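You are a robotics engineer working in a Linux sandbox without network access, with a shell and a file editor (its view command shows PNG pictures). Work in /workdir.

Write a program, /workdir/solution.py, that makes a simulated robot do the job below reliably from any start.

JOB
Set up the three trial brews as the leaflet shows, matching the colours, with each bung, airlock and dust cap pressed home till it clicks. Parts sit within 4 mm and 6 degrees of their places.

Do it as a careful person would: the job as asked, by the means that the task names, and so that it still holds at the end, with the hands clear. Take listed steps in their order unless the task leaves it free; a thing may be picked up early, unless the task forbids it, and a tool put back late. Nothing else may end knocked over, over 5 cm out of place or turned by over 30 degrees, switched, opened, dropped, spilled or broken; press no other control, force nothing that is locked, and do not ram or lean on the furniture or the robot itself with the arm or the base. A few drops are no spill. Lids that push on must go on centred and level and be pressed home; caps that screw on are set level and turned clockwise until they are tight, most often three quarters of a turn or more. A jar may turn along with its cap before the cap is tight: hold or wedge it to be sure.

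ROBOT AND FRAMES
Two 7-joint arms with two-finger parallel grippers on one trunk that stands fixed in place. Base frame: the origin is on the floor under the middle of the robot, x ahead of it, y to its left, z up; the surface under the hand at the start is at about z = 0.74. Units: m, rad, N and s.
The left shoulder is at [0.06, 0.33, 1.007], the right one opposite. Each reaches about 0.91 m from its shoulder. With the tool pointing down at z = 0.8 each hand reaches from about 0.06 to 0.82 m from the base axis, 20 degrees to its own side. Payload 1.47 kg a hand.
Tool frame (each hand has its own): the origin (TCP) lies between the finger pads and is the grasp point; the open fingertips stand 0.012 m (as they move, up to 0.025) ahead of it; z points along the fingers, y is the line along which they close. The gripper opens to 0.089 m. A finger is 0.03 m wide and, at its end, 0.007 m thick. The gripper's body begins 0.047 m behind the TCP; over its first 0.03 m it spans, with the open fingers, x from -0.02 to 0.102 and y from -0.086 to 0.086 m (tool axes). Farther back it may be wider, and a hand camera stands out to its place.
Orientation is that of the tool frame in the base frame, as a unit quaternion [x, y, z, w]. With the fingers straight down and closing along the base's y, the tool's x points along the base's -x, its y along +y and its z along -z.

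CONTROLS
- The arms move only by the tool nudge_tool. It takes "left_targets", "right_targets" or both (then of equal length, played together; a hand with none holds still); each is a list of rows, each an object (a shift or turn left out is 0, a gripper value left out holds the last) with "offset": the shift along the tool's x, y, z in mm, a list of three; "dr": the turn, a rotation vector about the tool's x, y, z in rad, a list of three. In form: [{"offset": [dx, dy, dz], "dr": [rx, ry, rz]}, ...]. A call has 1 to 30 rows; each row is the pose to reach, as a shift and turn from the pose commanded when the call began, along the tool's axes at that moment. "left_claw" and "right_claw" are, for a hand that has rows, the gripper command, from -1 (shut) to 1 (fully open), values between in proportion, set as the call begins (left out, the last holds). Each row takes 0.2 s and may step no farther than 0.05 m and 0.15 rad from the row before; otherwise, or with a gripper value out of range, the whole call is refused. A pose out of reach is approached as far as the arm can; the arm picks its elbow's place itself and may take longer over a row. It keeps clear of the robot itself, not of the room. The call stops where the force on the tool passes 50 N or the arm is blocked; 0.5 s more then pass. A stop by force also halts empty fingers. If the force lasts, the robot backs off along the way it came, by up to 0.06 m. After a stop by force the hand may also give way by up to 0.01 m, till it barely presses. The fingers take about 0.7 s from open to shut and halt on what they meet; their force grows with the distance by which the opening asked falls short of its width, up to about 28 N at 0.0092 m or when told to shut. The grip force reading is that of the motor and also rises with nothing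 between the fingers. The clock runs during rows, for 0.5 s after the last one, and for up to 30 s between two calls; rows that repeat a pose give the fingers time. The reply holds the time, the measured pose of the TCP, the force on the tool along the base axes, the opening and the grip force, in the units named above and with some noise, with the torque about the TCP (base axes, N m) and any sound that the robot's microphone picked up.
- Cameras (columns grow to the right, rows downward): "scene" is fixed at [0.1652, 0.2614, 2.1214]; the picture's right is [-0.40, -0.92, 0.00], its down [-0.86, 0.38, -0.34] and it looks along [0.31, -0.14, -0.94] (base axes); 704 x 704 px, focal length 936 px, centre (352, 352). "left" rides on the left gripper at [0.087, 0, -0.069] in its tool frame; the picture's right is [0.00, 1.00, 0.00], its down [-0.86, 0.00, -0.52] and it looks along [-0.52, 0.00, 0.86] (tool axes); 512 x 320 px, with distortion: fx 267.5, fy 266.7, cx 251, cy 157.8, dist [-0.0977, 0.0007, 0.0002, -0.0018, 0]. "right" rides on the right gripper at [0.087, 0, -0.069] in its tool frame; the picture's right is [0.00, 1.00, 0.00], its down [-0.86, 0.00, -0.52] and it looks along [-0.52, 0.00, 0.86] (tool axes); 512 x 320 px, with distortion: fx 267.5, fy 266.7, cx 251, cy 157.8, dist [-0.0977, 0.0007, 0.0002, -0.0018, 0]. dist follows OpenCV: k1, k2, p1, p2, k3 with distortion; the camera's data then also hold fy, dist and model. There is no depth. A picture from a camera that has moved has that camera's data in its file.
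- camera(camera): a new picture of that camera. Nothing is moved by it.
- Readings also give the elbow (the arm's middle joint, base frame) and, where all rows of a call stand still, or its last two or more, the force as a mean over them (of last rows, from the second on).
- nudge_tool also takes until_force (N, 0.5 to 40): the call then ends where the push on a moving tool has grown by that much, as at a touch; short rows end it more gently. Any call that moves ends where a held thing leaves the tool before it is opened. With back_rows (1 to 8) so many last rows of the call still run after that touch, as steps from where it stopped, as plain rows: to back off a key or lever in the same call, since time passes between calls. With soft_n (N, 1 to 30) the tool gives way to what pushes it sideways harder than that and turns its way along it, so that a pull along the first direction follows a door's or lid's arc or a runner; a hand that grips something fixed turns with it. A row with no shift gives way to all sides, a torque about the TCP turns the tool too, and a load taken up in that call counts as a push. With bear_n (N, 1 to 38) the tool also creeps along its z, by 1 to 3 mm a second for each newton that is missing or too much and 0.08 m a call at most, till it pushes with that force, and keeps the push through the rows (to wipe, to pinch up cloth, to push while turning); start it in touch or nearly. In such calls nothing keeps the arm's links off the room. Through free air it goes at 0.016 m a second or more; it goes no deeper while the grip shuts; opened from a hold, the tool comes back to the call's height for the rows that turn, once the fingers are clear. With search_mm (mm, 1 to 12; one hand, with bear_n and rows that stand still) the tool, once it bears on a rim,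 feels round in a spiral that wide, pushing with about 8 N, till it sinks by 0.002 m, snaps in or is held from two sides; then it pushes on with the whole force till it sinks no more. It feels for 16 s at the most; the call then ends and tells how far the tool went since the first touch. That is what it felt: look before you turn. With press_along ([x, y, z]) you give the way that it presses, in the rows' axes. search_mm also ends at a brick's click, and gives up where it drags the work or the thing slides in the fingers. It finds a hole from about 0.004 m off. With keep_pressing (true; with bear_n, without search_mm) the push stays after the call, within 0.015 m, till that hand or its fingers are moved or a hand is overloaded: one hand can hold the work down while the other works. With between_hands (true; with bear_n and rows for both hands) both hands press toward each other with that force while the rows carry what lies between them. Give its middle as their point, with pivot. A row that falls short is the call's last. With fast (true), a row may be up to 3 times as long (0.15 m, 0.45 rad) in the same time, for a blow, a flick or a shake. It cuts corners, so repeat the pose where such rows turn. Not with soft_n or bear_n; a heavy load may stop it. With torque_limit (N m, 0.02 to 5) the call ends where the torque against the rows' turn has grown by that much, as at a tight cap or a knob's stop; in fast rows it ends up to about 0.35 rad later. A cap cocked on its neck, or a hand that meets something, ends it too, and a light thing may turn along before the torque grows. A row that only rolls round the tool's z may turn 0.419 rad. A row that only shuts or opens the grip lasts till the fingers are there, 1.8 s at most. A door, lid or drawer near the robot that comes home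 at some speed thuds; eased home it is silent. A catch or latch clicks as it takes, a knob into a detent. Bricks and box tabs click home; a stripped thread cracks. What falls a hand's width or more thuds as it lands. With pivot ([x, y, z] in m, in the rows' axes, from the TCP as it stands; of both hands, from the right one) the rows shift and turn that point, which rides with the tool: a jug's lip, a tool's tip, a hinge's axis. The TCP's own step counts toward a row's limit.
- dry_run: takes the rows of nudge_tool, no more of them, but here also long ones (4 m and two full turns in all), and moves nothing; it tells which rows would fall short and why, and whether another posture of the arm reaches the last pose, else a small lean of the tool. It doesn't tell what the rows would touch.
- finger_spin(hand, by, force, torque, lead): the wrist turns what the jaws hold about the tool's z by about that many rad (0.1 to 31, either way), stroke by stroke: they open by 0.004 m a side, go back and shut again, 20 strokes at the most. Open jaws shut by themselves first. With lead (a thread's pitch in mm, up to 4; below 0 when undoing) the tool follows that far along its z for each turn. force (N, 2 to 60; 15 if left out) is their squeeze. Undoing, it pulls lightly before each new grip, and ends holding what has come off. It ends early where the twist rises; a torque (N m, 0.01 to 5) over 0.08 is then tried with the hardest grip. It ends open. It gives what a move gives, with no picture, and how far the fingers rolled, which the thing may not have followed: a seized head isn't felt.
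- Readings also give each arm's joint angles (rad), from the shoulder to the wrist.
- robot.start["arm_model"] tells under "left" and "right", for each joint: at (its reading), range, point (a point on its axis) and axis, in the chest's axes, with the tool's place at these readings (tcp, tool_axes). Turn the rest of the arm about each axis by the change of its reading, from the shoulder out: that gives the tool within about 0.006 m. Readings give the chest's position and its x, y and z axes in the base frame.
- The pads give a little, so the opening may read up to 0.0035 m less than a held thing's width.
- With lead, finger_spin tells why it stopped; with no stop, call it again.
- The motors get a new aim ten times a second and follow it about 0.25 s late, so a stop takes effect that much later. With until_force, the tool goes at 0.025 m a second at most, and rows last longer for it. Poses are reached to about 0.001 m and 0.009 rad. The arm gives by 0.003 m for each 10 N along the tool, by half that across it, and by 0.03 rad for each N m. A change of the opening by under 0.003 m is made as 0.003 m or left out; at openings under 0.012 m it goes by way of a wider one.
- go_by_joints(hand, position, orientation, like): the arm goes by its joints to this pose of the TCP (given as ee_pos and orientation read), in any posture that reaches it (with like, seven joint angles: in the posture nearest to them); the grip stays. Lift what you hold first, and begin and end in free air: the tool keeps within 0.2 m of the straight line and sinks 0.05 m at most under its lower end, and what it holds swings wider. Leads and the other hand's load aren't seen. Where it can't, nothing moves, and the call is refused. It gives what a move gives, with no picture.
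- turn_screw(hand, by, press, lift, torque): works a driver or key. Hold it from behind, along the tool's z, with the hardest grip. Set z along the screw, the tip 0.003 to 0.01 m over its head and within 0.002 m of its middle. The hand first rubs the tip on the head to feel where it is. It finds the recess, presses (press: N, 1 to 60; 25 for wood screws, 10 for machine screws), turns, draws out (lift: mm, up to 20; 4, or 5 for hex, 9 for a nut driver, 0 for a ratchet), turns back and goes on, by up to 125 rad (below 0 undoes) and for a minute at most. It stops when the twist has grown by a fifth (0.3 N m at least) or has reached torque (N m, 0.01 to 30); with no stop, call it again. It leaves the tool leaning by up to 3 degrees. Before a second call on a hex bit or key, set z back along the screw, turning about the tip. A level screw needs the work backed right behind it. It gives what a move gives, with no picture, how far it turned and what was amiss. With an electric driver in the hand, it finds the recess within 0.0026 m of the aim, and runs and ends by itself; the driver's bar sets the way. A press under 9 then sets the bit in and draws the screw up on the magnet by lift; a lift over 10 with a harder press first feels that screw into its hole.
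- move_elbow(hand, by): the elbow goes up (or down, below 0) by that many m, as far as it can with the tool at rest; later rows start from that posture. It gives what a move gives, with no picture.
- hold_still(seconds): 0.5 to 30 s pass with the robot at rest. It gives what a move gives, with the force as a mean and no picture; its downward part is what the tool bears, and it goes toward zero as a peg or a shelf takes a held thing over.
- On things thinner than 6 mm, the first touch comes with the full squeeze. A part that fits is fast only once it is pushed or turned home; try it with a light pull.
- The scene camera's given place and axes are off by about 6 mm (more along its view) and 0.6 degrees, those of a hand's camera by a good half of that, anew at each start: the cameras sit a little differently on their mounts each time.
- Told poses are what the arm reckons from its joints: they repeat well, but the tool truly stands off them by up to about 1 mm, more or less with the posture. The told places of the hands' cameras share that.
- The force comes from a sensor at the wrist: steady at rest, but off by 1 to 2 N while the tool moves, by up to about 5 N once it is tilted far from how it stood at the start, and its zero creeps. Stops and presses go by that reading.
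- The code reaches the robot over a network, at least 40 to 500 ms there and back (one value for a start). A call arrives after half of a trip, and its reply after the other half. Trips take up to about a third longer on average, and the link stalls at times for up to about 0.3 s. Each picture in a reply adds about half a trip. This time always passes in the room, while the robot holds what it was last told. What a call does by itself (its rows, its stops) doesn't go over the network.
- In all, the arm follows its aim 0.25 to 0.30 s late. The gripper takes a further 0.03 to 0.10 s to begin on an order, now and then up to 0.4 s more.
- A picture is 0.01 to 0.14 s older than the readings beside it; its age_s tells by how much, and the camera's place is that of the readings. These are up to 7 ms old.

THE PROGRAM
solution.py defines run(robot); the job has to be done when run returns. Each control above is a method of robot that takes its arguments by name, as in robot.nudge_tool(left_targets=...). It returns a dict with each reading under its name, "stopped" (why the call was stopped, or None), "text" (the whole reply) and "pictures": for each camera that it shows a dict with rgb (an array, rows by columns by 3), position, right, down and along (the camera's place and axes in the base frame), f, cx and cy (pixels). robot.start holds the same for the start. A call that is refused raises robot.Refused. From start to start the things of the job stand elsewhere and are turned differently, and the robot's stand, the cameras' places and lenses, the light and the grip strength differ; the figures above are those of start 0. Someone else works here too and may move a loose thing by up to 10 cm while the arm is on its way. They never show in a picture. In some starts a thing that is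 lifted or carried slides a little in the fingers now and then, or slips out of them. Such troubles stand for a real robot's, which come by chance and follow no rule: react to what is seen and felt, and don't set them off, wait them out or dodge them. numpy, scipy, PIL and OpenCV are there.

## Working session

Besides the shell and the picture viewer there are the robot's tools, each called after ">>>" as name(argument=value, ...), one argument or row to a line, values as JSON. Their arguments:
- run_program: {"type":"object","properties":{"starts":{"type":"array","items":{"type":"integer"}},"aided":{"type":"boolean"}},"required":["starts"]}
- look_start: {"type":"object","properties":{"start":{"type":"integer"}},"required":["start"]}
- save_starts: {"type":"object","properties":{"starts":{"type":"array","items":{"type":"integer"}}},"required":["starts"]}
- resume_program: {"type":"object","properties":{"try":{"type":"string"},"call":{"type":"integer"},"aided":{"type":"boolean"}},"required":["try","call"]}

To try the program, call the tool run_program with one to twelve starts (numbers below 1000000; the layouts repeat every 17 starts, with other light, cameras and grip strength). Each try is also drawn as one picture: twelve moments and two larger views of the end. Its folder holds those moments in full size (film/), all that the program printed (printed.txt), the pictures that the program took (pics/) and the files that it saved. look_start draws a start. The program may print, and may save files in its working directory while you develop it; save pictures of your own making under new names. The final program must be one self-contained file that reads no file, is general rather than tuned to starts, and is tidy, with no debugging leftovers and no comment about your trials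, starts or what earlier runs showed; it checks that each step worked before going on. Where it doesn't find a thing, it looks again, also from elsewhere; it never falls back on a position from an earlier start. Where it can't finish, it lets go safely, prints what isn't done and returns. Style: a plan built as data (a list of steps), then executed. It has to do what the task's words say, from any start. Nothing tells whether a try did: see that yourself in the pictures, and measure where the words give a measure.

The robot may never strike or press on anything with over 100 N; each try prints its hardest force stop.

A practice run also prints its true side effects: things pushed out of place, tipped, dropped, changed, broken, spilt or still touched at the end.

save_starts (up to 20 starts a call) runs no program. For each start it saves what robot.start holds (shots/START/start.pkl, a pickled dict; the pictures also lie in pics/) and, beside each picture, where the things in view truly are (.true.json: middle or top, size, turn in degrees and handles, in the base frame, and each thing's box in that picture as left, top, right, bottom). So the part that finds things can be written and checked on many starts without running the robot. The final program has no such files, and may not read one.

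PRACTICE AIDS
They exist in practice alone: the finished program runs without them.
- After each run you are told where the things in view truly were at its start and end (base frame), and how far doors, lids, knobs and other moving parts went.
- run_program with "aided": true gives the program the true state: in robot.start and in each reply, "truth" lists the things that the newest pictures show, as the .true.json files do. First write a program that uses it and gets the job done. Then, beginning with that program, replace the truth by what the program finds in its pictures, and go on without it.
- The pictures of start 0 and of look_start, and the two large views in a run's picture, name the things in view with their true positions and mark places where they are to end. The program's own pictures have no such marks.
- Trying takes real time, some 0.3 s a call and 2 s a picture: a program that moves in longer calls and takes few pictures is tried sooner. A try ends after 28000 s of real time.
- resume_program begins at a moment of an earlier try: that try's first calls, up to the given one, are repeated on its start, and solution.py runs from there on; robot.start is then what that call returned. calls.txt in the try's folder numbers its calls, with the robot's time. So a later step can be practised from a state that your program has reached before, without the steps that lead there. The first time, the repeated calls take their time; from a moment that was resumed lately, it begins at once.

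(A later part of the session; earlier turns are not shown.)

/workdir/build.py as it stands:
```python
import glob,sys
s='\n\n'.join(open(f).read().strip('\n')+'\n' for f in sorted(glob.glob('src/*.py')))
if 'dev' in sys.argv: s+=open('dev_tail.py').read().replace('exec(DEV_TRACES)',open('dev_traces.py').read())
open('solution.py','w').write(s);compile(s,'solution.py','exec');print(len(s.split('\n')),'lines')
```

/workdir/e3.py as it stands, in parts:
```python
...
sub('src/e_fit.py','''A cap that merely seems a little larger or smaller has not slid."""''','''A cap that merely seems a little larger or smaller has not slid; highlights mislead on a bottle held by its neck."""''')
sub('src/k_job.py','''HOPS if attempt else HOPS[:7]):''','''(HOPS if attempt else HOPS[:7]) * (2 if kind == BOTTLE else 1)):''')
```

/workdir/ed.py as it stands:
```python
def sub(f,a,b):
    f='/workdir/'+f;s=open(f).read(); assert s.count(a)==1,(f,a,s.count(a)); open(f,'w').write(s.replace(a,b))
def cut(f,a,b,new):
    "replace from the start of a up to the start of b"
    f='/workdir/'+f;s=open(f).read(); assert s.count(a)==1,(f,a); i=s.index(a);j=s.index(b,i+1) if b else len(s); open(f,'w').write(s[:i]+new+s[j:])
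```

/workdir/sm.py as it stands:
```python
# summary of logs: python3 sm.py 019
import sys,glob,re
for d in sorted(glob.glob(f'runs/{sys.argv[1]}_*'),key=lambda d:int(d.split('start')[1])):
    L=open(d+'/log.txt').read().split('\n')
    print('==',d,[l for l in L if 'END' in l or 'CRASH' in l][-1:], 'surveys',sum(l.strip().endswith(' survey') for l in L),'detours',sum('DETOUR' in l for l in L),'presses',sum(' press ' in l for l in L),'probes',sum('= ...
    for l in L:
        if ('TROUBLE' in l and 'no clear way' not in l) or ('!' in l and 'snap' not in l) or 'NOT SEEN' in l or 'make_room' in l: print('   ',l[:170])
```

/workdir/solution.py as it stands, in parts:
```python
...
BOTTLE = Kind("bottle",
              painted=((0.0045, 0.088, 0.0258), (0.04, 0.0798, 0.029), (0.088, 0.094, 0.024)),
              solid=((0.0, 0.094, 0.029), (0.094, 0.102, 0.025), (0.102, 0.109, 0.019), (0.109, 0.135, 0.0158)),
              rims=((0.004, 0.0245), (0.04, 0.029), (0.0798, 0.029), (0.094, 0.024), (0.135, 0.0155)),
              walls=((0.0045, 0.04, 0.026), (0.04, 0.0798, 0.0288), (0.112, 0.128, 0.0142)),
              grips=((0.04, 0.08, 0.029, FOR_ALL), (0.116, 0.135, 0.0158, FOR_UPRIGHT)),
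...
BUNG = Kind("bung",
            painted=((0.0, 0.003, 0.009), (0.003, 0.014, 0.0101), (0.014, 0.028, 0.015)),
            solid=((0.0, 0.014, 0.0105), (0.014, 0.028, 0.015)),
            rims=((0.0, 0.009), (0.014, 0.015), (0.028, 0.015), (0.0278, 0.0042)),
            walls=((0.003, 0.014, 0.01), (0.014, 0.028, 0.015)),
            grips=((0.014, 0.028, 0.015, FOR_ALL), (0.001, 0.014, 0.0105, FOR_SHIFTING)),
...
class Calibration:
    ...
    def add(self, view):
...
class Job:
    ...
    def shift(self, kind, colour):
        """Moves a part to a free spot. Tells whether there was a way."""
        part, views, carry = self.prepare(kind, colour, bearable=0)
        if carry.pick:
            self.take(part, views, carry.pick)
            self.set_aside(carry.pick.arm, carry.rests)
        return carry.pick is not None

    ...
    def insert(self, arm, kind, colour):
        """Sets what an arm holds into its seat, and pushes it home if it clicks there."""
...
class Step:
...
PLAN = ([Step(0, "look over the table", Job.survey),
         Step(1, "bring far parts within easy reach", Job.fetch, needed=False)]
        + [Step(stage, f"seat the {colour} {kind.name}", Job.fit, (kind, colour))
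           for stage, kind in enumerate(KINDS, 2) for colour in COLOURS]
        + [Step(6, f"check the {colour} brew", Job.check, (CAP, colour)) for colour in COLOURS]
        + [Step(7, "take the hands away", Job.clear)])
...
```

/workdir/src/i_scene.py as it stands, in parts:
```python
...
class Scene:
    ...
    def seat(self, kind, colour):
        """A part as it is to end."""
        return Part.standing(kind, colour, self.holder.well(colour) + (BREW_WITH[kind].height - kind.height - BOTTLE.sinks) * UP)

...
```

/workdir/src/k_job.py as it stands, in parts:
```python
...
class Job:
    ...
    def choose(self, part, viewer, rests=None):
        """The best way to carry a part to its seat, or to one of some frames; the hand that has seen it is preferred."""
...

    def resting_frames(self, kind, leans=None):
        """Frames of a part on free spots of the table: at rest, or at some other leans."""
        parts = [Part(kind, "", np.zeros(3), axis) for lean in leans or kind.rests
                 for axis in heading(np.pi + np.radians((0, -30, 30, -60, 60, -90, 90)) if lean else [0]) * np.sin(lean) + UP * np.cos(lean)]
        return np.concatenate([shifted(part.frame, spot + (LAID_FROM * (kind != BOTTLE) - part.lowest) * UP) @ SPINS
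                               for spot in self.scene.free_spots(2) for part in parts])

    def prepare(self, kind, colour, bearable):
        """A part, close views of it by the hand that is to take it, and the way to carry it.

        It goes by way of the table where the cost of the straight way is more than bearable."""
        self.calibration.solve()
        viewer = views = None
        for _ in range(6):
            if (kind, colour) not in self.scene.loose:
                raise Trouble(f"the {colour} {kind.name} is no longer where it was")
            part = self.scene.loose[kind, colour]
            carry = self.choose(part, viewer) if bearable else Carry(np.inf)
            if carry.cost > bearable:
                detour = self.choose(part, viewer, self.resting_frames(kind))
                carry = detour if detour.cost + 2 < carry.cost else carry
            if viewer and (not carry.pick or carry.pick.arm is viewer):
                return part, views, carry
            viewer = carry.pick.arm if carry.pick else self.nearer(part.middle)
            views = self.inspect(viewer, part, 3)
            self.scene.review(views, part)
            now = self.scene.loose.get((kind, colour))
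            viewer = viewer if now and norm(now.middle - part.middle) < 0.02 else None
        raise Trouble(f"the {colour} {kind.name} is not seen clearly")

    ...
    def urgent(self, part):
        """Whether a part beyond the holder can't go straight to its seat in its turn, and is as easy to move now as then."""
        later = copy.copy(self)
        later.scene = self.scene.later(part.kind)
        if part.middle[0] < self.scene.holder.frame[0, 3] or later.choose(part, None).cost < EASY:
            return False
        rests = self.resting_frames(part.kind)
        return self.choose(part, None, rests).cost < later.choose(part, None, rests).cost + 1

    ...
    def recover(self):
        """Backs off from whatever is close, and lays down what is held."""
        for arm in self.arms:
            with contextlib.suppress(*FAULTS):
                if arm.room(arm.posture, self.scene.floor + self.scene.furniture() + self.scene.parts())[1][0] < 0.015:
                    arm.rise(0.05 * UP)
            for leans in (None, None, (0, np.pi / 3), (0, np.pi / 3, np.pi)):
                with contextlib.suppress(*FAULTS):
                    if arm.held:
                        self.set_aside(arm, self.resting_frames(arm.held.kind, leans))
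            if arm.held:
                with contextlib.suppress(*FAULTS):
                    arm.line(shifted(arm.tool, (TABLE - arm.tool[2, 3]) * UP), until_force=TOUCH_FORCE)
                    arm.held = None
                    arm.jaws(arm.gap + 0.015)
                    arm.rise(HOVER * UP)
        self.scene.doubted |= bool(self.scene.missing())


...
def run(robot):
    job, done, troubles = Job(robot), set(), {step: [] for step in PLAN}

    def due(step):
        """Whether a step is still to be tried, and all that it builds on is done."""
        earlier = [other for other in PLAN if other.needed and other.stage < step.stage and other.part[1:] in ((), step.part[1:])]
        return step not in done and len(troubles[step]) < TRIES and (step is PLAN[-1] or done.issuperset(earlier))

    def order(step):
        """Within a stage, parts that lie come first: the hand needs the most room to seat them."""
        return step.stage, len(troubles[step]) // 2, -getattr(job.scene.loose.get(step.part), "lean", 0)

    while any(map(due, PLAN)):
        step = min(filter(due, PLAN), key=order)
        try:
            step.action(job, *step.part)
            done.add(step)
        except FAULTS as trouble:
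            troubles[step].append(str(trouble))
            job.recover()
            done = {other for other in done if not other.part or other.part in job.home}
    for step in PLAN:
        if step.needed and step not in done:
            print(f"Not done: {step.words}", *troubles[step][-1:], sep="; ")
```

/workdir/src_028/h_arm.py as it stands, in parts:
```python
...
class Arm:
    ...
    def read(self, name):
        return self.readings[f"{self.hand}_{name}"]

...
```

```bash
cd /workdir && python3 - <<'E'
exec(open('ed.py').read())
f='src/k_job.py'
sub(f,'''    def prepare(self, kind, colour, bearable):''','''    def detour(self, part, viewer):
        """The best way to carry a part to a free spot. Standing is preferred, as it is then the easiest to seat."""
        carries = {lean: self.choose(part, viewer, self.resting_frames(part.kind, [lean])) for lean in part.kind.rests}
        return carries[min(carries, key=lambda lean: carries[lean].cost + 2 * lean)]

    def prepare(self, kind, colour, bearable):''')
sub(f,'detour = self.choose(part, viewer, self.resting_frames(kind))','detour = self.detour(part, viewer)')
sub(f,'''    def resting_frames(self, kind, leans=None):
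        """Frames of a part on free spots of the table: at rest, or at some other leans."""''','''    def resting_frames(self, kind, leans):
        """Frames of a part at some leans on free spots of the table."""''')
sub(f,'for lean in leans or kind.rests','for lean in leans')
sub(f,'rests = self.resting_frames(part.kind)\n','rests = self.resting_frames(part.kind, part.kind.rests)\n')
sub(f,'''            for leans in (None, None, (0, np.pi / 3), (0, np.pi / 3, np.pi)):
''','''            rests = arm.held.kind.rests if arm.held else ()
            for leans in (rests[:1], rests, (0, np.pi / 3), (0, np.pi / 3, np.pi)):
''')
sub(f,'''            troubles[step].append(str(trouble))
''','''            print(f"Setback in trying to {step.words}: {trouble}")
            troubles[step].append(str(trouble))
''')
E
grep -n "resting_frames" src/*.py dev_*.py
```

```text
src/k_job.py:155:    def resting_frames(self, kind, leans):
src/k_job.py:164:        carries = {lean: self.choose(part, viewer, self.resting_frames(part.kind, [lean])) for lean in part.kind.rests}
src/k_job.py:265:        rests = self.resting_frames(part.kind, part.kind.rests)
src/k_job.py:444:                        self.set_aside(arm, self.resting_frames(arm.held.kind, leans))
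```

```bash
cd /workdir && while pgrep -f "mock.py" | grep -v $$ >/dev/null && [ ! -f /tmp/bash_jobs.1000/4b1bbb36eee7/rc ]; do sleep 10; done; cat m0.txt m1.txt | wc -l; cat m0.txt m1.txt | grep -v "troubles 0" | cut -c1-330; cat m0.txt m1.txt | grep -v "short 0" | cut -c1-100; cat m0.txt m1.txt | awk '$9>17' | cut -c1-80
```

```text
120
9 t7 a14 b16 c4 ok 60s takes 14 short 0 troubles 1 ["there is no way to look at the yellow dot ['fit', 'place', 'insert', 'aim', 'inspect']"]
20 t15 a4 b4 c7 ok 54s takes 16 short 0 troubles 3 ["ere is no clear way for the arm ['fit', 'place', 'insert', 'send', 'travel']"]
23 t0 a11 b11 c10 FAIL 130s takes 45 short 0 troubles 7 ["there is no way to bring the red bottle to its place ['fit', 'place']"]
30 t1 a4 b12 c7 ok 57s takes 15 short 0 troubles 1 ["ere is no clear way for the arm ['fit', 'place', 'insert', 'send', 'travel']"]
43 t8 a11 b11 c0 ok 84s takes 24 short 0 troubles 1 ["there is no way to bring the red bottle to its place ['fit', 'place']"]
44 t11 a2 b13 c4 ok 45s takes 13 short 0 troubles 1 ["ere is no clear way for the arm ['fit', 'place', 'insert', 'send', 'travel']"]
49 t0 a6 b14 c10 ok 58s takes 15 short 0 troubles 1 ["ere is no clear way for the arm ['fit', 'place', 'insert', 'send', 'travel']"]
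50 t16 a1 b1 c16 ok 43s takes 15 short 0 troubles 1 ["there is no way to look at the yellow dot ['fit', 'place', 'insert', 'aim', 'inspect']"]
78 t12 a7 b3 c15 ok 46s takes 15 short 0 troubles 1 ["ere is no clear way for the arm ['fit', 'place', 'insert', 'send', 'travel']"]
88 t8 a3 b3 c11 ok 58s takes 16 short 0 troubles 1 ["ere is no clear way for the arm ['fit', 'place', 'insert', 'send', 'travel']"]
91 t12 a4 b6 c15 ok 51s takes 14 short 0 troubles 1 ["ere is no clear way for the arm ['fit', 'place', 'insert', 'send', 'travel']"]
111 t8 a2 b12 c2 ok 59s takes 15 short 0 troubles 1 ["ere is no clear way for the arm ['fit', 'place', 'insert', 'send', 'travel']"]
112 t3 a1 b1 c14 ok 52s takes 16 short 0 troubles 2 ["ere is no clear way for the arm ['fit', 'place', 'insert', 'send', 'travel']", "there is no way to look at the yellow dot ['fit', 'place', 'insert', 'aim', 'inspect']"]
107 t1 a11 b11 c8 ok 50s takes 15 short 1 troubles 0 []
23 t0 a11 b11 c10 FAIL 130s takes 45 short 0 troubles 7 ["there is no way to bri
43 t8 a11 b11 c0 ok 84s takes 24 short 0 troubles 1 ["there is no way to bring t
```

```bash
cd /workdir && (nohup python3 mock.py 23,43,20,112,9,30,44,49,50,78,88,91,111,3,107 > m2.txt 2>&1 &) ; python3 build.py dev && cat >> solution.py <<'E'


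def forced(job):
    for key, part in list(job.scene.loose.items()):
        if part.kind in (BOTTLE, BUNG) and part.lean > 0.5 and key not in forced.seen:
            forced.seen.add(key); job.shift(*key)
forced.seen = set()
PLAN.insert(2, Step(1, "forced", forced, needed=False))
E
```

```text
2317 lines
```

>>> run_program(
  starts=[119,120,121,127],
  aided=true,
)

```text
start 119: the program ran to its end; ended at 1354 s after 833 calls; force stops 0; side effects: none; picture: runs/030_start119/film.png
truly, at the start (base frame, m): bottle holder middle [0.663, -0.006, 0.76], turned 9.0 degrees; trial bottle middle [0.757, 0.4, 0.817], turned -141.0 degrees; trial bottle middle [0.722, 0.251, 0.817], turned 59.0 degrees; trial bottle middle [0.463, 0.372, 0.769], turned 110.0 degrees; bored bung middle [0.761, -0.127, 0.754], turned -54.0 degrees; airlock middle [0.729, -0.202, 0.788], turned 81.0 degrees; dust cap middle [0.616, -0.339, 0.756], turned 104.0 degrees; bored bung middle [0.587, -0.123, 0.755], turned 179.0 degrees; airlock middle [0.844, -0.195, 0.754], turned -177.0 degrees; dust cap middle [0.673, -0.332, 0.756], turned -90.0 degrees; bored bung middle [0.55, -0.276, 0.755], turned -81.0 degrees; airlock middle [0.695, -0.258, 0.765], turned -138.0 degrees; dust cap middle [0.673, -0.188, 0.756], turned -90.0 degrees; airlock board middle [0.678, -0.26, 0.756], turned -90.0 degrees
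truly, at the end (base frame, m): bottle holder middle [0.664, -0.006, 0.76], turned 9.0 degrees; trial bottle middle [0.575, -0.02, 0.821], turned 170.0 degrees; trial bottle middle [0.664, -0.006, 0.821], turned 29.0 degrees; trial bottle middle [0.753, 0.01, 0.821], turned 133.0 degrees; bored bung middle [0.575, -0.02, 0.889], turned -65.0 degrees; airlock middle [0.575, -0.02, 0.919], turned 42.0 degrees; dust cap middle [0.576, -0.02, 0.954], turned 139.0 degrees; bored bung middle [0.664, -0.006, 0.889], turned -80.0 degrees; airlock middle [0.664, -0.006, 0.919], turned -56.0 degrees; dust cap middle [0.664, -0.006, 0.954], turned -105.0 degrees; bored bung middle [0.753, 0.01, 0.889], turned 49.0 degrees; airlock middle [0.753, 0.01, 0.919], turned 163.0 degrees; dust cap middle [0.753, 0.01, 0.954], turned -60.0 degrees
Setback in trying to bring far parts within easy reach: the blue airlock is no longer where it was

start 120: the program ran to its end; ended at 1078 s after 833 calls; force stops 0; side effects: none; picture: runs/030_start120/film.png
truly, at the start (base frame, m): bottle holder middle [0.67, 0.103, 0.76], turned 178.0 degrees; trial bottle middle [0.698, 0.479, 0.817], turned -75.0 degrees; trial bottle middle [0.606, 0.203, 0.784], turned 55.0 degrees; trial bottle middle [0.598, 0.594, 0.769], turned -6.0 degrees; bored bung middle [0.59, -0.237, 0.764], turned -10.0 degrees; airlock middle [0.584, -0.088, 0.762], turned 131.0 degrees; dust cap middle [0.794, -0.224, 0.753], turned 157.0 degrees; bored bung middle [0.579, -0.153, 0.764], turned -54.0 degrees; airlock middle [0.683, -0.229, 0.764], turned 87.0 degrees; dust cap middle [0.661, -0.264, 0.756], turned 79.0 degrees; bored bung middle [0.713, -0.173, 0.764], turned 112.0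 degrees; airlock middle [0.713, -0.325, 0.765], turned 16.0 degrees; dust cap middle [0.65, -0.106, 0.756], turned -93.0 degrees; bottle board middle [0.637, 0.387, 0.745], turned -95.0 degrees
truly, at the end (base frame, m): bottle holder middle [0.671, 0.103, 0.76], turned 178.0 degrees; trial bottle middle [0.761, 0.101, 0.821], turned -89.0 degrees; trial bottle middle [0.671, 0.103, 0.821], turned 81.0 degrees; trial bottle middle [0.582, 0.105, 0.821], turned 133.0 degrees; bored bung middle [0.761, 0.101, 0.889], turned 25.0 degrees; airlock middle [0.762, 0.101, 0.919], turned -122.0 degrees; dust cap middle [0.762, 0.101, 0.954], turned -168.0 degrees; bored bung middle [0.671, 0.103, 0.889], turned -28.0 degrees; airlock middle [0.671, 0.103, 0.919], turned 59.0 degrees; dust cap middle [0.671, 0.103, 0.954], turned 167.0 degrees; bored bung middle [0.582, 0.105, 0.889], turned 140.0 degrees; airlock middle [0.582, 0.105, 0.919], turned 90.0 degrees; dust cap middle [0.582, 0.106, 0.954], turned 13.0 degrees
Setback in trying to bring far parts within easy reach: the blue airlock is not seen in the fingers
Setback in trying to seat the red bung: the red bung has not clicked

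start 121: the program ran to its end; ended at 915 s after 680 calls; force stops 0; side effects: none; picture: runs/030_start121/film.png
truly, at the start (base frame, m): bottle holder middle [0.58, 0.042, 0.76], turned -155.0 degrees; trial bottle middle [0.682, 0.326, 0.817], turned -102.0 degrees; trial bottle middle [0.825, 0.211, 0.769], turned 98.0 degrees; trial bottle middle [0.569, 0.485, 0.769], turned -180.0 degrees; bored bung middle [0.666, -0.391, 0.764], turned -92.0 degrees; airlock middle [0.764, -0.09, 0.755], turned 88.0 degrees; dust cap middle [0.673, -0.322, 0.756], turned -92.0 degrees; bored bung middle [0.545, -0.254, 0.754], turned -112.0 degrees; airlock middle [0.699, -0.455, 0.759], turned -152.0 degrees; dust cap middle [0.65, -0.216, 0.756], turned 48.0 degrees; bored bung middle [0.619, -0.302, 0.764], turned -82.0 degrees; airlock middle [0.838, -0.285, 0.755], turned -12.0 degrees; dust cap middle [0.714, -0.258, 0.756], turned -2.0 degrees; bottle board middle [0.623, 0.293, 0.745], turned -87.0 degrees; gingham napkin middle [0.676, -0.618, 0.761], its own corners [[0.641, -0.567, 0.74], [0.587, -0.639, 0.74], [0.786, -0.716, 0.74], [0.747, -0.549, 0.74]], 32% lying open
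truly, at the end (base frame, m): bottle holder middle [0.581, 0.042, 0.76], turned -155.0 degrees; trial bottle middle [0.662, 0.081, 0.821], turned -132.0 degrees; trial bottle middle [0.58, 0.043, 0.821], turned 141.0 degrees; trial bottle middle [0.499, 0.005, 0.821], turned -120.0 degrees; bored bung middle [0.662, 0.081, 0.889], turned -17.0 degrees; airlock middle [0.662, 0.081, 0.919], turned 10.0 degrees; dust cap middle [0.662, 0.081, 0.954], turned -93.0 degrees; bored bung middle [0.58, 0.043, 0.889], turned -111.0 degrees; airlock middle [0.58, 0.043, 0.919], turned -136.0 degrees; dust cap middle [0.58, 0.043, 0.954], turned 46.0 degrees; bored bung middle [0.5, 0.005, 0.889], turned -53.0 degrees; airlock middle [0.5, 0.005, 0.919], turned 75.0 degrees; dust cap middle [0.5, 0.005, 0.954], turned 28.0 degrees

start 127: the program ran to its end; ended at 1340 s after 928 calls; force stops 0; side effects: none; picture: runs/030_start127/film.png
truly, at the start (base frame, m): bottle holder middle [0.612, 0.065, 0.76], turned -158.0 degrees; trial bottle middle [0.459, 0.327, 0.769], turned -90.0 degrees; trial bottle middle [0.696, 0.245, 0.817], turned 71.0 degrees; trial bottle middle [0.64, 0.544, 0.769], turned 4.0 degrees; bored bung middle [0.549, -0.313, 0.755], turned -88.0 degrees; airlock middle [0.775, -0.161, 0.788], turned -84.0 degrees; dust cap middle [0.617, -0.275, 0.756], turned 172.0 degrees; bored bung middle [0.517, -0.18, 0.754], turned -87.0 degrees; airlock middle [0.836, -0.224, 0.754], turned 4.0 degrees; dust cap middle [0.656, -0.358, 0.756], turned -137.0 degrees; bored bung middle [0.542, -0.244, 0.755], turned -91.0 degrees; airlock middle [0.835, -0.308, 0.754], turned 177.0 degrees; dust cap middle [0.676, -0.187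, 0.756], turned -94.0 degrees; airlock board middle [0.676, -0.259, 0.756], turned -94.0 degrees; bottle board middle [0.668, 0.34, 0.745], turned -90.0 degrees
truly, at the end (base frame, m): bottle holder middle [0.613, 0.065, 0.76], turned -158.0 degrees; trial bottle middle [0.696, 0.101, 0.821], turned 102.0 degrees; trial bottle middle [0.613, 0.066, 0.821], turned 55.0 degrees; trial bottle middle [0.529, 0.032, 0.821], turned 3.0 degrees; bored bung middle [0.696, 0.101, 0.889], turned 171.0 degrees; airlock middle [0.696, 0.101, 0.919], turned -84.0 degrees; dust cap middle [0.696, 0.101, 0.954], turned 127.0 degrees; bored bung middle [0.613, 0.066, 0.889], turned -21.0 degrees; airlock middle [0.613, 0.066, 0.919], turned 90.0 degrees; dust cap middle [0.613, 0.067, 0.954], turned -137.0 degrees; bored bung middle [0.529, 0.032, 0.889], turned 177.0 degrees; airlock middle [0.529, 0.032, 0.919], turned 154.0 degrees; dust cap middle [0.529, 0.032, 0.954], turned -55.0 degrees
Setback in trying to forced: the red bung slipped out of the fingers
Setback in trying to seat the red bottle: the red bottle was not found
```

```bash
cd /workdir; python3 build.py dev; cut -c1-200 m2.txt; python3 sm.py 030; grep -h -E "DETOUR|= prepare.*(bottle|bung)" runs/030_start1{19,21,27}/log.txt | cut -c1-170
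```

```text
2317 lines
23 t0 a11 b11 c10 ok 48s takes 15 short 0 troubles 0 []
43 t8 a11 b11 c0 ok 64s takes 17 short 0 troubles 0 []
20 t15 a4 b4 c7 ok 74s takes 15 short 0 troubles 2 ["ere is no clear way for the arm ['fit', 'place', 'insert', 'send', 'travel']"]
112 t3 a1 b1 c14 ok 213s takes 16 short 0 troubles 6 ["ere is no clear way for the arm ['fit', 'place', 'insert', 'send', 'travel']", "there is no way to look at the red bottle ['fit', 'place', 'prepa
9 t7 a14 b16 c4 ok 65s takes 14 short 0 troubles 1 ["there is no way to look at the yellow dot ['fit', 'place', 'insert', 'aim', 'inspect']"]
30 t1 a4 b12 c7 ok 65s takes 15 short 0 troubles 1 ["ere is no clear way for the arm ['fit', 'place', 'insert', 'send', 'travel']"]
44 t11 a2 b13 c4 ok 52s takes 13 short 0 troubles 1 ["ere is no clear way for the arm ['fit', 'place', 'insert', 'send', 'travel']"]
49 t0 a6 b14 c10 ok 63s takes 16 short 0 troubles 2 ["ere is no clear way for the arm ['fit', 'place', 'insert', 'send', 'travel']"]
50 t16 a1 b1 c16 ok 51s takes 15 short 0 troubles 1 ["there is no way to look at the yellow dot ['fit', 'place', 'insert', 'aim', 'inspect']"]
78 t12 a7 b3 c15 ok 48s takes 15 short 0 troubles 1 ["ere is no clear way for the arm ['fit', 'place', 'insert', 'send', 'travel']"]
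88 t8 a3 b3 c11 ok 62s takes 15 short 0 troubles 0 []
91 t12 a4 b6 c15 ok 242s takes 14 short 0 troubles 4 ["ere is no clear way for the arm ['fit', 'place', 'insert', 'send', 'travel']", "there is no way to look at the red bottle ['fit', 'place', 'prepa
111 t8 a2 b12 c2 ok 59s takes 15 short 0 troubles 1 ["ere is no clear way for the arm ['fit', 'place', 'insert', 'send', 'travel']"]
3 t13 a1 b1 c4 ok 49s takes 13 short 0 troubles 1 ["there is no way to look at the yellow dot ['fit', 'place', 'insert', 'aim', 'inspect']"]
107 t1 a11 b11 c8 ok 58s takes 15 short 1 troubles 0 []
== runs/030_start119 [' 832  1354 END cpu 207 MB 272'] surveys 1 detours 8 presses 0 probes 14
      72   152  TROUBLE in take : the blue airlock is no longer where it was
     525   897  make_room yellow airlock
== runs/030_start120 [' 832  1078 END cpu 162 MB 303'] surveys 1 detours 3 presses 3 probes 34
      61   111  TROUBLE in look_past : the blue airlock is not seen in the fingers
     361   509  ! stopped in row 1 (left hand): the arm was blocked; the commanded pose is now the measured one 
     362   510  ! stopped in row 1 (left hand): the held thing left the tool; the commanded pose is now the measured one 
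     373   521  TROUBLE in press : the red bung has not clicked
     400   551  ! stopped in row 1 (left hand): the held thing left the tool; the commanded pose is now the measured one 
== runs/030_start121 [' 677   915 END cpu 164 MB 291'] surveys 1 detours 4 presses 0 probes 12
== runs/030_start127 [' 925  1340 END cpu 260 MB 288'] surveys 3 detours 7 presses 2 probes 12
     179   307  ! stopped in row 3 (right hand): the held thing left the tool; the commanded pose is now the measured one 
     179   307  TROUBLE in take : the red bung slipped out of the fingers
     287   513 = fit_brew NOT SEEN
     287   513 TROUBLE in examine : the red bottle was not found
  65   139  = prepare blue airlock at [0.696, -0.258, 0.766] lean 90.0 az 69 | ERR [0.8, 0.1, 0.9] tilt 90 cred 1.30 DETOUR 0.3 r fam(0.0, 90, 1) c1.2(h0.7) lean0 az-111 
  90   185  = prepare blue airlock at [0.659, -0.275, 0.766] lean 90.1 az 62 | ERR [0.5, -0.5, 1.7] tilt 90 cred 1.28 DETOUR 0.0 r fam(0.024, 90, 1) c0.7(h0.6) lean0 az-1
 115   238  = prepare blue bottle at [0.462, 0.372, 0.768] lean 89.6 az -160 | ERR [-1.2, 0.4, -0.5] tilt 90 cred 1.39 DETOUR 1.3 l fam(0.04, 60, 1) c1.8(h0.3) lean33 az4
 145   296  = prepare red bung at [0.762, -0.127, 0.755] lean 64.5 az 88 | ERR [0.9, 0.5, 1.2] tilt 67 cred 1.75 DETOUR 0.9 r fam(0.014, 60, 1) c1.3(h0.4) lean14 az-25 op
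 175   352  = prepare yellow bung at [0.588, -0.123, 0.756] lean 90.3 az 89 | ERR [1.2, -0.0, 0.6] tilt 90 cred 1.67 DETOUR -0.2 r fam(0.014, 75, 1) c0.7(h0.5) lean15 az-
 201   395  = prepare blue bung at [0.551, -0.276, 0.756] lean 89.4 az -172 | ERR [0.6, -0.4, 0.6] tilt 90 cred 1.73 DETOUR 2.7 r fam(0.014, 30, -1) c3.5(h1.3) lean59 az8
 227   444  = prepare blue bottle at [0.448, -0.407, 0.808] lean 0.0 az 0 | ERR [0.6, 0.4, 0.5] tilt 0 cred 1.34  -0.4 r fam(0.116, 30, 1) c0.3(h0.1) lean30 az75 op48
 265   510  = prepare red bottle at [0.756, 0.4, 0.818] lean 0.0 az 0 | ERR [-0.5, -0.3, 0.5] tilt 0 cred 1.18  -0.6 l fam(0.116, 30, 1) c0.2(h0.1) lean30 az-15 op48
 299   566  = prepare yellow bottle at [0.721, 0.252, 0.818] lean 0.0 az 0 | ERR [-0.7, 0.8, 0.5] tilt 0 cred 1.38  -0.7 l fam(0.116, 15, 1) c0.1(h0.0) lean15 az30 op48
 336   625  = prepare yellow bung at [0.419, 0.114, 0.754] lean 89.7 az 122 | ERR [-0.6, 0.2, -0.9] tilt 90 cred 1.59  0.7 l fam(0.014, 90, -1) c1.2(h1.1) lean0 az122 op4
 380   689  = prepare red bung at [0.454, 0.255, 0.754] lean 0.0 az 0 | ERR [-1.4, 0.0, 0.0] tilt 0 cred 1.60  -0.4 l fam(0.014, 0, 1) c0.3(h0.2) lean0 az0 op46
 424   749  = prepare blue bung at [0.565, 0.165, 0.754] lean 0.0 az 0 | ERR [-0.5, -0.1, 0.0] tilt 0 cred 1.65  0.2 l fam(0.014, 30, 1) c1.1(h0.8) lean30 az-90 op46
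 535   918    = prepare red airlock at [0.729, -0.202, 0.786] lean 0.0 az 0 | ERR [1.2, -0.4, -2.0] tilt 1 cred 1.03 DETOUR 0.6 r fam(0.024, 60, 1) c0.7(h0.3) lean60 az75
 564   965  = prepare yellow airlock at [0.845, -0.195, 0.755] lean 90.6 az 93 | ERR [0.9, -0.5, 1.3] tilt 90 cred 1.27 DETOUR 1.4 r fam('ends', -1) c2.2(h1.0) lean30 az2
  50    98  = prepare blue airlock at [0.837, -0.286, 0.755] lean 89.3 az -103 | ERR [-0.6, -0.8, 0.3] tilt 90 cred 1.34 DETOUR 2.2 r fam('ends', 1) c3.0(h1.0) lean30 az-
  78   152  = prepare yellow bottle at [0.826, 0.211, 0.768] lean 89.4 az 8 | ERR [1.1, 0.1, -0.6] tilt 90 cred 1.53 DETOUR 0.9 l fam(0.04, 120, 1) c1.5(h1.3) lean31 az8 
 104   190  = prepare blue bottle at [0.57, 0.486, 0.769] lean 90.2 az 90 | ERR [0.6, 0.5, -0.3] tilt 90 cred 1.67 DETOUR 1.3 l fam(0.04, 75, 1) c0.5(h0.3) lean15 az-90 o
 132   232  = prepare yellow bung at [0.546, -0.254, 0.754] lean 68.0 az 174 | ERR [1.2, 0.0, -0.1] tilt 67 cred 1.69 DETOUR 0.5 l fam(0.014, 15, -1) c1.4(h0.8) lean53 az
 158   269  = prepare yellow bottle at [0.446, 0.244, 0.768] lean 90.2 az 90 | ERR [0.6, -0.5, -0.5] tilt 90 cred 1.49  -0.3 l fam(0.04, 60, 1) c0.5(h0.3) lean30 az-90 op
 199   326  = prepare blue bottle at [0.405, 0.44, 0.808] lean 0.0 az 0 | ERR [0.0, -0.0, 0.5] tilt 0 cred 1.41  -0.7 l fam(0.116, 0, 1) c0.1(h0.0) lean0 az0 op48
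 234   375  = prepare red bottle at [0.682, 0.326, 0.818] lean 0.0 az 0 | ERR [0.5, 0.4, 0.5] tilt 0 cred 1.22  -0.7 l fam(0.116, 15, 1) c0.2(h0.0) lean15 az45 op48
 270   424  = prepare yellow bung at [0.565, 0.465, 0.754] lean 0.0 az 0 | ERR [1.2, -0.2, 0.0] tilt 0 cred 1.59  -0.6 l fam(0.014, 0, 1) c0.3(h0.2) lean0 az0 op46
 312   472  = prepare red bung at [0.665, -0.392, 0.764] lean 0.0 az 0 | ERR [-0.7, -0.7, 0.0] tilt 0 cred 1.60  0.3 r fam(0.014, 30, 1) c1.1(h0.8) lean30 az-75 op46
 353   524  = prepare blue bung at [0.618, -0.303, 0.764] lean 0.0 az 0 | ERR [-0.6, -0.7, 0.0] tilt 0 cred 1.55  -0.6 r fam(0.014, 0, 1) c0.3(h0.2) lean0 az0 op46
  53   104  = prepare blue airlock at [0.835, -0.31, 0.756] lean 90.4 az 87 | ERR [-0.3, -1.8, 2.0] tilt 90 cred 1.40 DETOUR 1.8 r fam(0.0, 90, -1) c2.7(h1.0) lean15 az-4
  83   158  = prepare yellow airlock at [0.836, -0.225, 0.755] lean 90.6 az 94 | ERR [-0.4, -1.4, 1.2] tilt 90 cred 1.34 DETOUR 3.3 r fam(0.0, 90, 1) c4.0(h0.8) lean15 az
 108   202  = prepare red bottle at [0.461, 0.328, 0.768] lean 90.2 az 179 | ERR [1.7, 0.6, -0.9] tilt 90 cred 1.28 DETOUR 1.3 l fam(0.04, 60, 1) c2.0(h0.6) lean33 az23 o
 140   247  = prepare blue bottle at [0.641, 0.545, 0.769] lean 89.9 az 93 | ERR [1.4, 1.0, -0.3] tilt 90 cred 1.56 DETOUR 0.6 l fam(0.04, 75, 1) c0.6(h0.3) lean15 az-87 
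 169   292  = prepare red bung at [0.549, -0.314, 0.755] lean 70.0 az 177 | ERR [-0.2, -1.2, 0.3] tilt 70 cred 1.72 DETOUR 1.6 r fam(0.014, 45, -1) c2.3(h0.4) lean25 az-3
 190   328  = prepare yellow bung at [0.517, -0.181, 0.754] lean 180.0 az 0 | ERR [-0.0, -1.2, 0.0] tilt 180 cred 1.66 DETOUR 2.1 r fam(0.001, 150, 1) c2.4(h2.2) lean30 a
 220   383  = prepare blue bung at [0.543, -0.244, 0.754] lean 91.0 az 178 | ERR [1.0, -0.2, -0.7] tilt 90 cred 1.74 DETOUR 1.5 l fam(0.014, 75, -1) c2.3(h0.7) lean16 az-
 338   613  = prepare red bottle at [0.391, -0.27, 0.808] lean 0.0 az 0 | ERR [1.2, 0.3, 0.5] tilt 0 cred 1.29  -0.6 l fam(0.116, 30, 1) c0.3(h0.1) lean30 az-75 op48
 373   661  = prepare yellow bottle at [0.697, 0.245, 0.818] lean 0.0 az 0 | ERR [0.9, 0.3, 0.5] tilt 0 cred 1.38  -0.6 l fam(0.116, 15, 1) c0.2(h0.0) lean15 az-60 op48
 410   711  = prepare blue bottle at [0.386, -0.11, 0.808] lean 0.0 az 0 | ERR [1.0, 0.3, 0.5] tilt 0 cred 1.43  -0.8 l fam(0.116, 0, 1) c0.1(h0.0) lean0 az0 op48
 447   760  = prepare yellow bung at [0.488, 0.302, 0.754] lean 91.1 az 88 | ERR [0.7, 0.6, -1.0] tilt 90 cred 1.71  0.8 l fam(0.014, 90, -1) c1.3(h1.1) lean1 az-92 op46
 519   846  = prepare blue bung at [0.581, 0.51, 0.754] lean 88.1 az -120 | ERR [1.5, 0.8, -0.7] tilt 90 cred 1.60  0.5 l fam(0.014, 90, -1) c1.1(h1.0) lean2 az-120 op46
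 565   898  = prepare red bung at [0.426, -0.298, 0.754] lean 65.7 az 63 | ERR [-0.6, -1.6, -0.1] tilt 67 cred 1.87  0.2 r fam(0.014, 30, 1) c1.0(h0.8) lean36 az-117 op46
```

```bash
cd /workdir && awk '$1>=235 && $1<=330' runs/030_start127/log.txt | cut -c1-190; echo; awk '$1>=305 && $1<=402' runs/030_start120/log.txt | cut -c1-190; echo; head -14 mock/91.txt | cut -c1-170; echo;  head -16 mock/112.txt | cut -c1-170
```

```text
 237   413 survey 
 277   471 = survey missing [('bottle', 'red')] cam [[-1.6, 3.3, 0.8, -1.6, -0.9, 7.3], [-2.4, 1.2, -4.0, -2.2, -5.7, 8.3]]
 287   513 = fit_brew NOT SEEN
 287   513 TROUBLE in examine : the red bottle was not found
 287   513 recover 
 287   513 survey 
 327   568 = survey missing [] cam [[-1.6, 3.3, 0.8, -1.6, -0.9, 7.3], [-2.4, 1.2, -4.0, -2.2, -5.7, 8.3]]
 327   568 place red bottle
 327   568  = solve 42 views [[-1.5, 3.3, 0.6, -1.9, -1.4, 7.3], [-2.4, 1.1, -3.9, -2.2, -5.7, 8.4]]

 306   449  = probe 0.2 off [1.1, 1.4] F [-1.3, 1.4, 1.6]
 309   452  = probe 0.8 off [1.4, -0.4] F [-0.5, 0.5, 1.5]
 312   456  = probe 0.1 off [0.4, 0.4] F [-1.4, 1.5, 1.4]
 317   461  = probe -3.6 off [0.7, -0.3] F [-2.0, 1.1, 1.4]
 320   464  = probe 0.9 off [0.9, -0.2] F [-1.1, 0.6, 1.6]
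 331   473  = push off [1.6, 0.3, 7.6] F [0.4, -0.1, 6.2] clicked False
 333   474  = look_past red bung at [0.759, 0.102, 0.896] lean 1.4 az -2 | ERR [-0.8, 0.4, 3.5] tilt 7 in hand [-11.5, 0.4, 23.2] [ 0.624  0.    -0.782] gap 0.0297
 335   477 press red bung
 346   491  = fit_brew red bottle at [0.76, 0.101, 0.822] lean 0.0 az 41 | ERR [-0.3, 0.9, 0.5] tilt 0 cred 1.07
 346   491  = examine red bung at [0.76, 0.102, 0.892] lean 7.8 az 130 | ERR [0.2, 0.8, -0.5] tilt 7
 361   509  ! stopped in row 1 (left hand): the arm was blocked; the commanded pose is now the measured one 
 362   510  ! stopped in row 1 (left hand): the held thing left the tool; the commanded pose is now the measured one 
 362   510  = push off [1.0, -0.5, 3.7] F [-1.7, 1.3, 2.0] clicked False
 373   521  = fit_brew red bottle at [0.76, 0.101, 0.821] lean 0.2 az -0 | ERR [-0.9, 1.5, 0.5] tilt 0 cred 1.05
 373   521  = examine red bung at [0.76, 0.102, 0.891] lean 4.8 az 130 | ERR [-0.5, 0.6, -1.8] tilt 5
 373   521  TROUBLE in press : the red bung has not clicked
 373   521 recover 
 373   521 press red bung
 383   533  = fit_brew red bottle at [0.76, 0.101, 0.821] lean 0.1 az -3 | ERR [-0.9, 1.4, 0.5] tilt 0 cred 0.96
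 383   533  = examine red bung at [0.761, 0.102, 0.891] lean 5.7 az 125 | ERR [-0.5, 0.7, -2.0] tilt 5
 399   550  ! stopped in row 1 (left hand): the arm was blocked; the commanded pose is now the measured one snap
 400   551  ! stopped in row 1 (left hand): the held thing left the tool; the commanded pose is now the measured one 
 400   551  = push off [0.0, -0.3, 1.9] F [-0.8, 0.9, 1.4] clicked True
 401   552 place yellow bung
 401   552  = solve 60 views [[2.9, -0.0, -3.7, -6.3, 4.9, -2.7], [-0.6, -3.9, 0.3, -1.6, 5.2, -9.6]]

take yellow airlock [ 0.713 -0.359  0.756] r fam('ends', 1) c2.7(h1.3) lean45 az-0 op88
aside yellow airlock [ 0.29  -0.245  0.755]
take red bottle [0.574 0.526 0.769] l fam(0.04, 75, 1) c0.5(h0.3) lean15 az-88 op74
TROUBLE NoWay there is no clear way for the arm ['fit', 'place', 'insert', 'send', 'travel']
aside red bottle [ 0.335 -0.415  0.807]
TROUBLE Trouble there is no way to look at the red bottle ['fit', 'place', 'prepare', 'inspect']
TROUBLE Trouble there is no way to look at the yellow bottle ['fit', 'place', 'prepare', 'inspect']
TROUBLE Trouble there is no way to look at the yellow bottle ['fit', 'place', 'prepare', 'inspect']
take blue bottle [0.601 0.351 0.818] l fam(0.116, 0, 1) c0.1(h0.0) lean0 az0 op48
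take red bottle [ 0.335 -0.415  0.807] r fam(0.116, 15, -1) c0.3(h0.2) lean15 az165 op48
take yellow bottle [0.541 0.248 0.818] l fam(0.116, 0, 1) c0.2(h0.0) lean0 az0 op48
take red bung [ 0.454 -0.156  0.764] l fam(0.014, 0, 1) c0.4(h0.2) lean0 az0 op46
MOVED yellow bung [ 0.472 -0.404  0.754]
take yellow bung [ 0.472 -0.404  0.754] r fam(0.014, 0, 1) c0.4(h0.2) lean0 az0 op46

take red airlock [ 0.915 -0.367  0.757] r fam('ends', -1) c5.9(h1.3) lean45 az-1 op80
aside red airlock [0.455 0.245 0.755]
take blue airlock [ 0.897 -0.289  0.76 ] r fam(0.024, 105, 1) c2.7(h0.8) lean38 az12 op46
aside blue airlock [ 0.445 -0.25   0.755]
take blue bottle [0.649 0.453 0.767] l fam(0.04, 75, 1) c0.9(h0.3) lean13 az-98 op74
take yellow bottle [0.645 0.06  0.783] l fam(0.04, 90, 1) c1.9(h0.5) lean21 az-141 op74
TROUBLE Trouble there is no way to look at the yellow dot ['fit', 'place', 'insert', 'aim', 'inspect']
aside yellow bottle [0.435 0.095 0.769]
take yellow bottle [0.435 0.095 0.769] r fam(0.04, 75, 1) c0.9(h0.4) lean15 az90 op74
TROUBLE NoWay there is no clear way for the arm ['fit', 'place', 'insert', 'send', 'travel']
aside yellow bottle [0.435 0.095 0.807]
TROUBLE Trouble there is no way to look at the red bottle ['fit', 'place', 'prepare', 'inspect']
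TROUBLE Trouble there is no way to look at the red bottle ['fit', 'place', 'prepare', 'inspect']
TROUBLE Trouble there is no way to look at the red bottle ['fit', 'place', 'prepare', 'inspect']
TROUBLE Trouble there is no way to look at the red bottle ['fit', 'place', 'prepare', 'inspect']
take yellow bottle [0.435 0.095 0.807] r fam(0.116, 15, 1) c0.2(h0.0) lean15 az-0 op48
```

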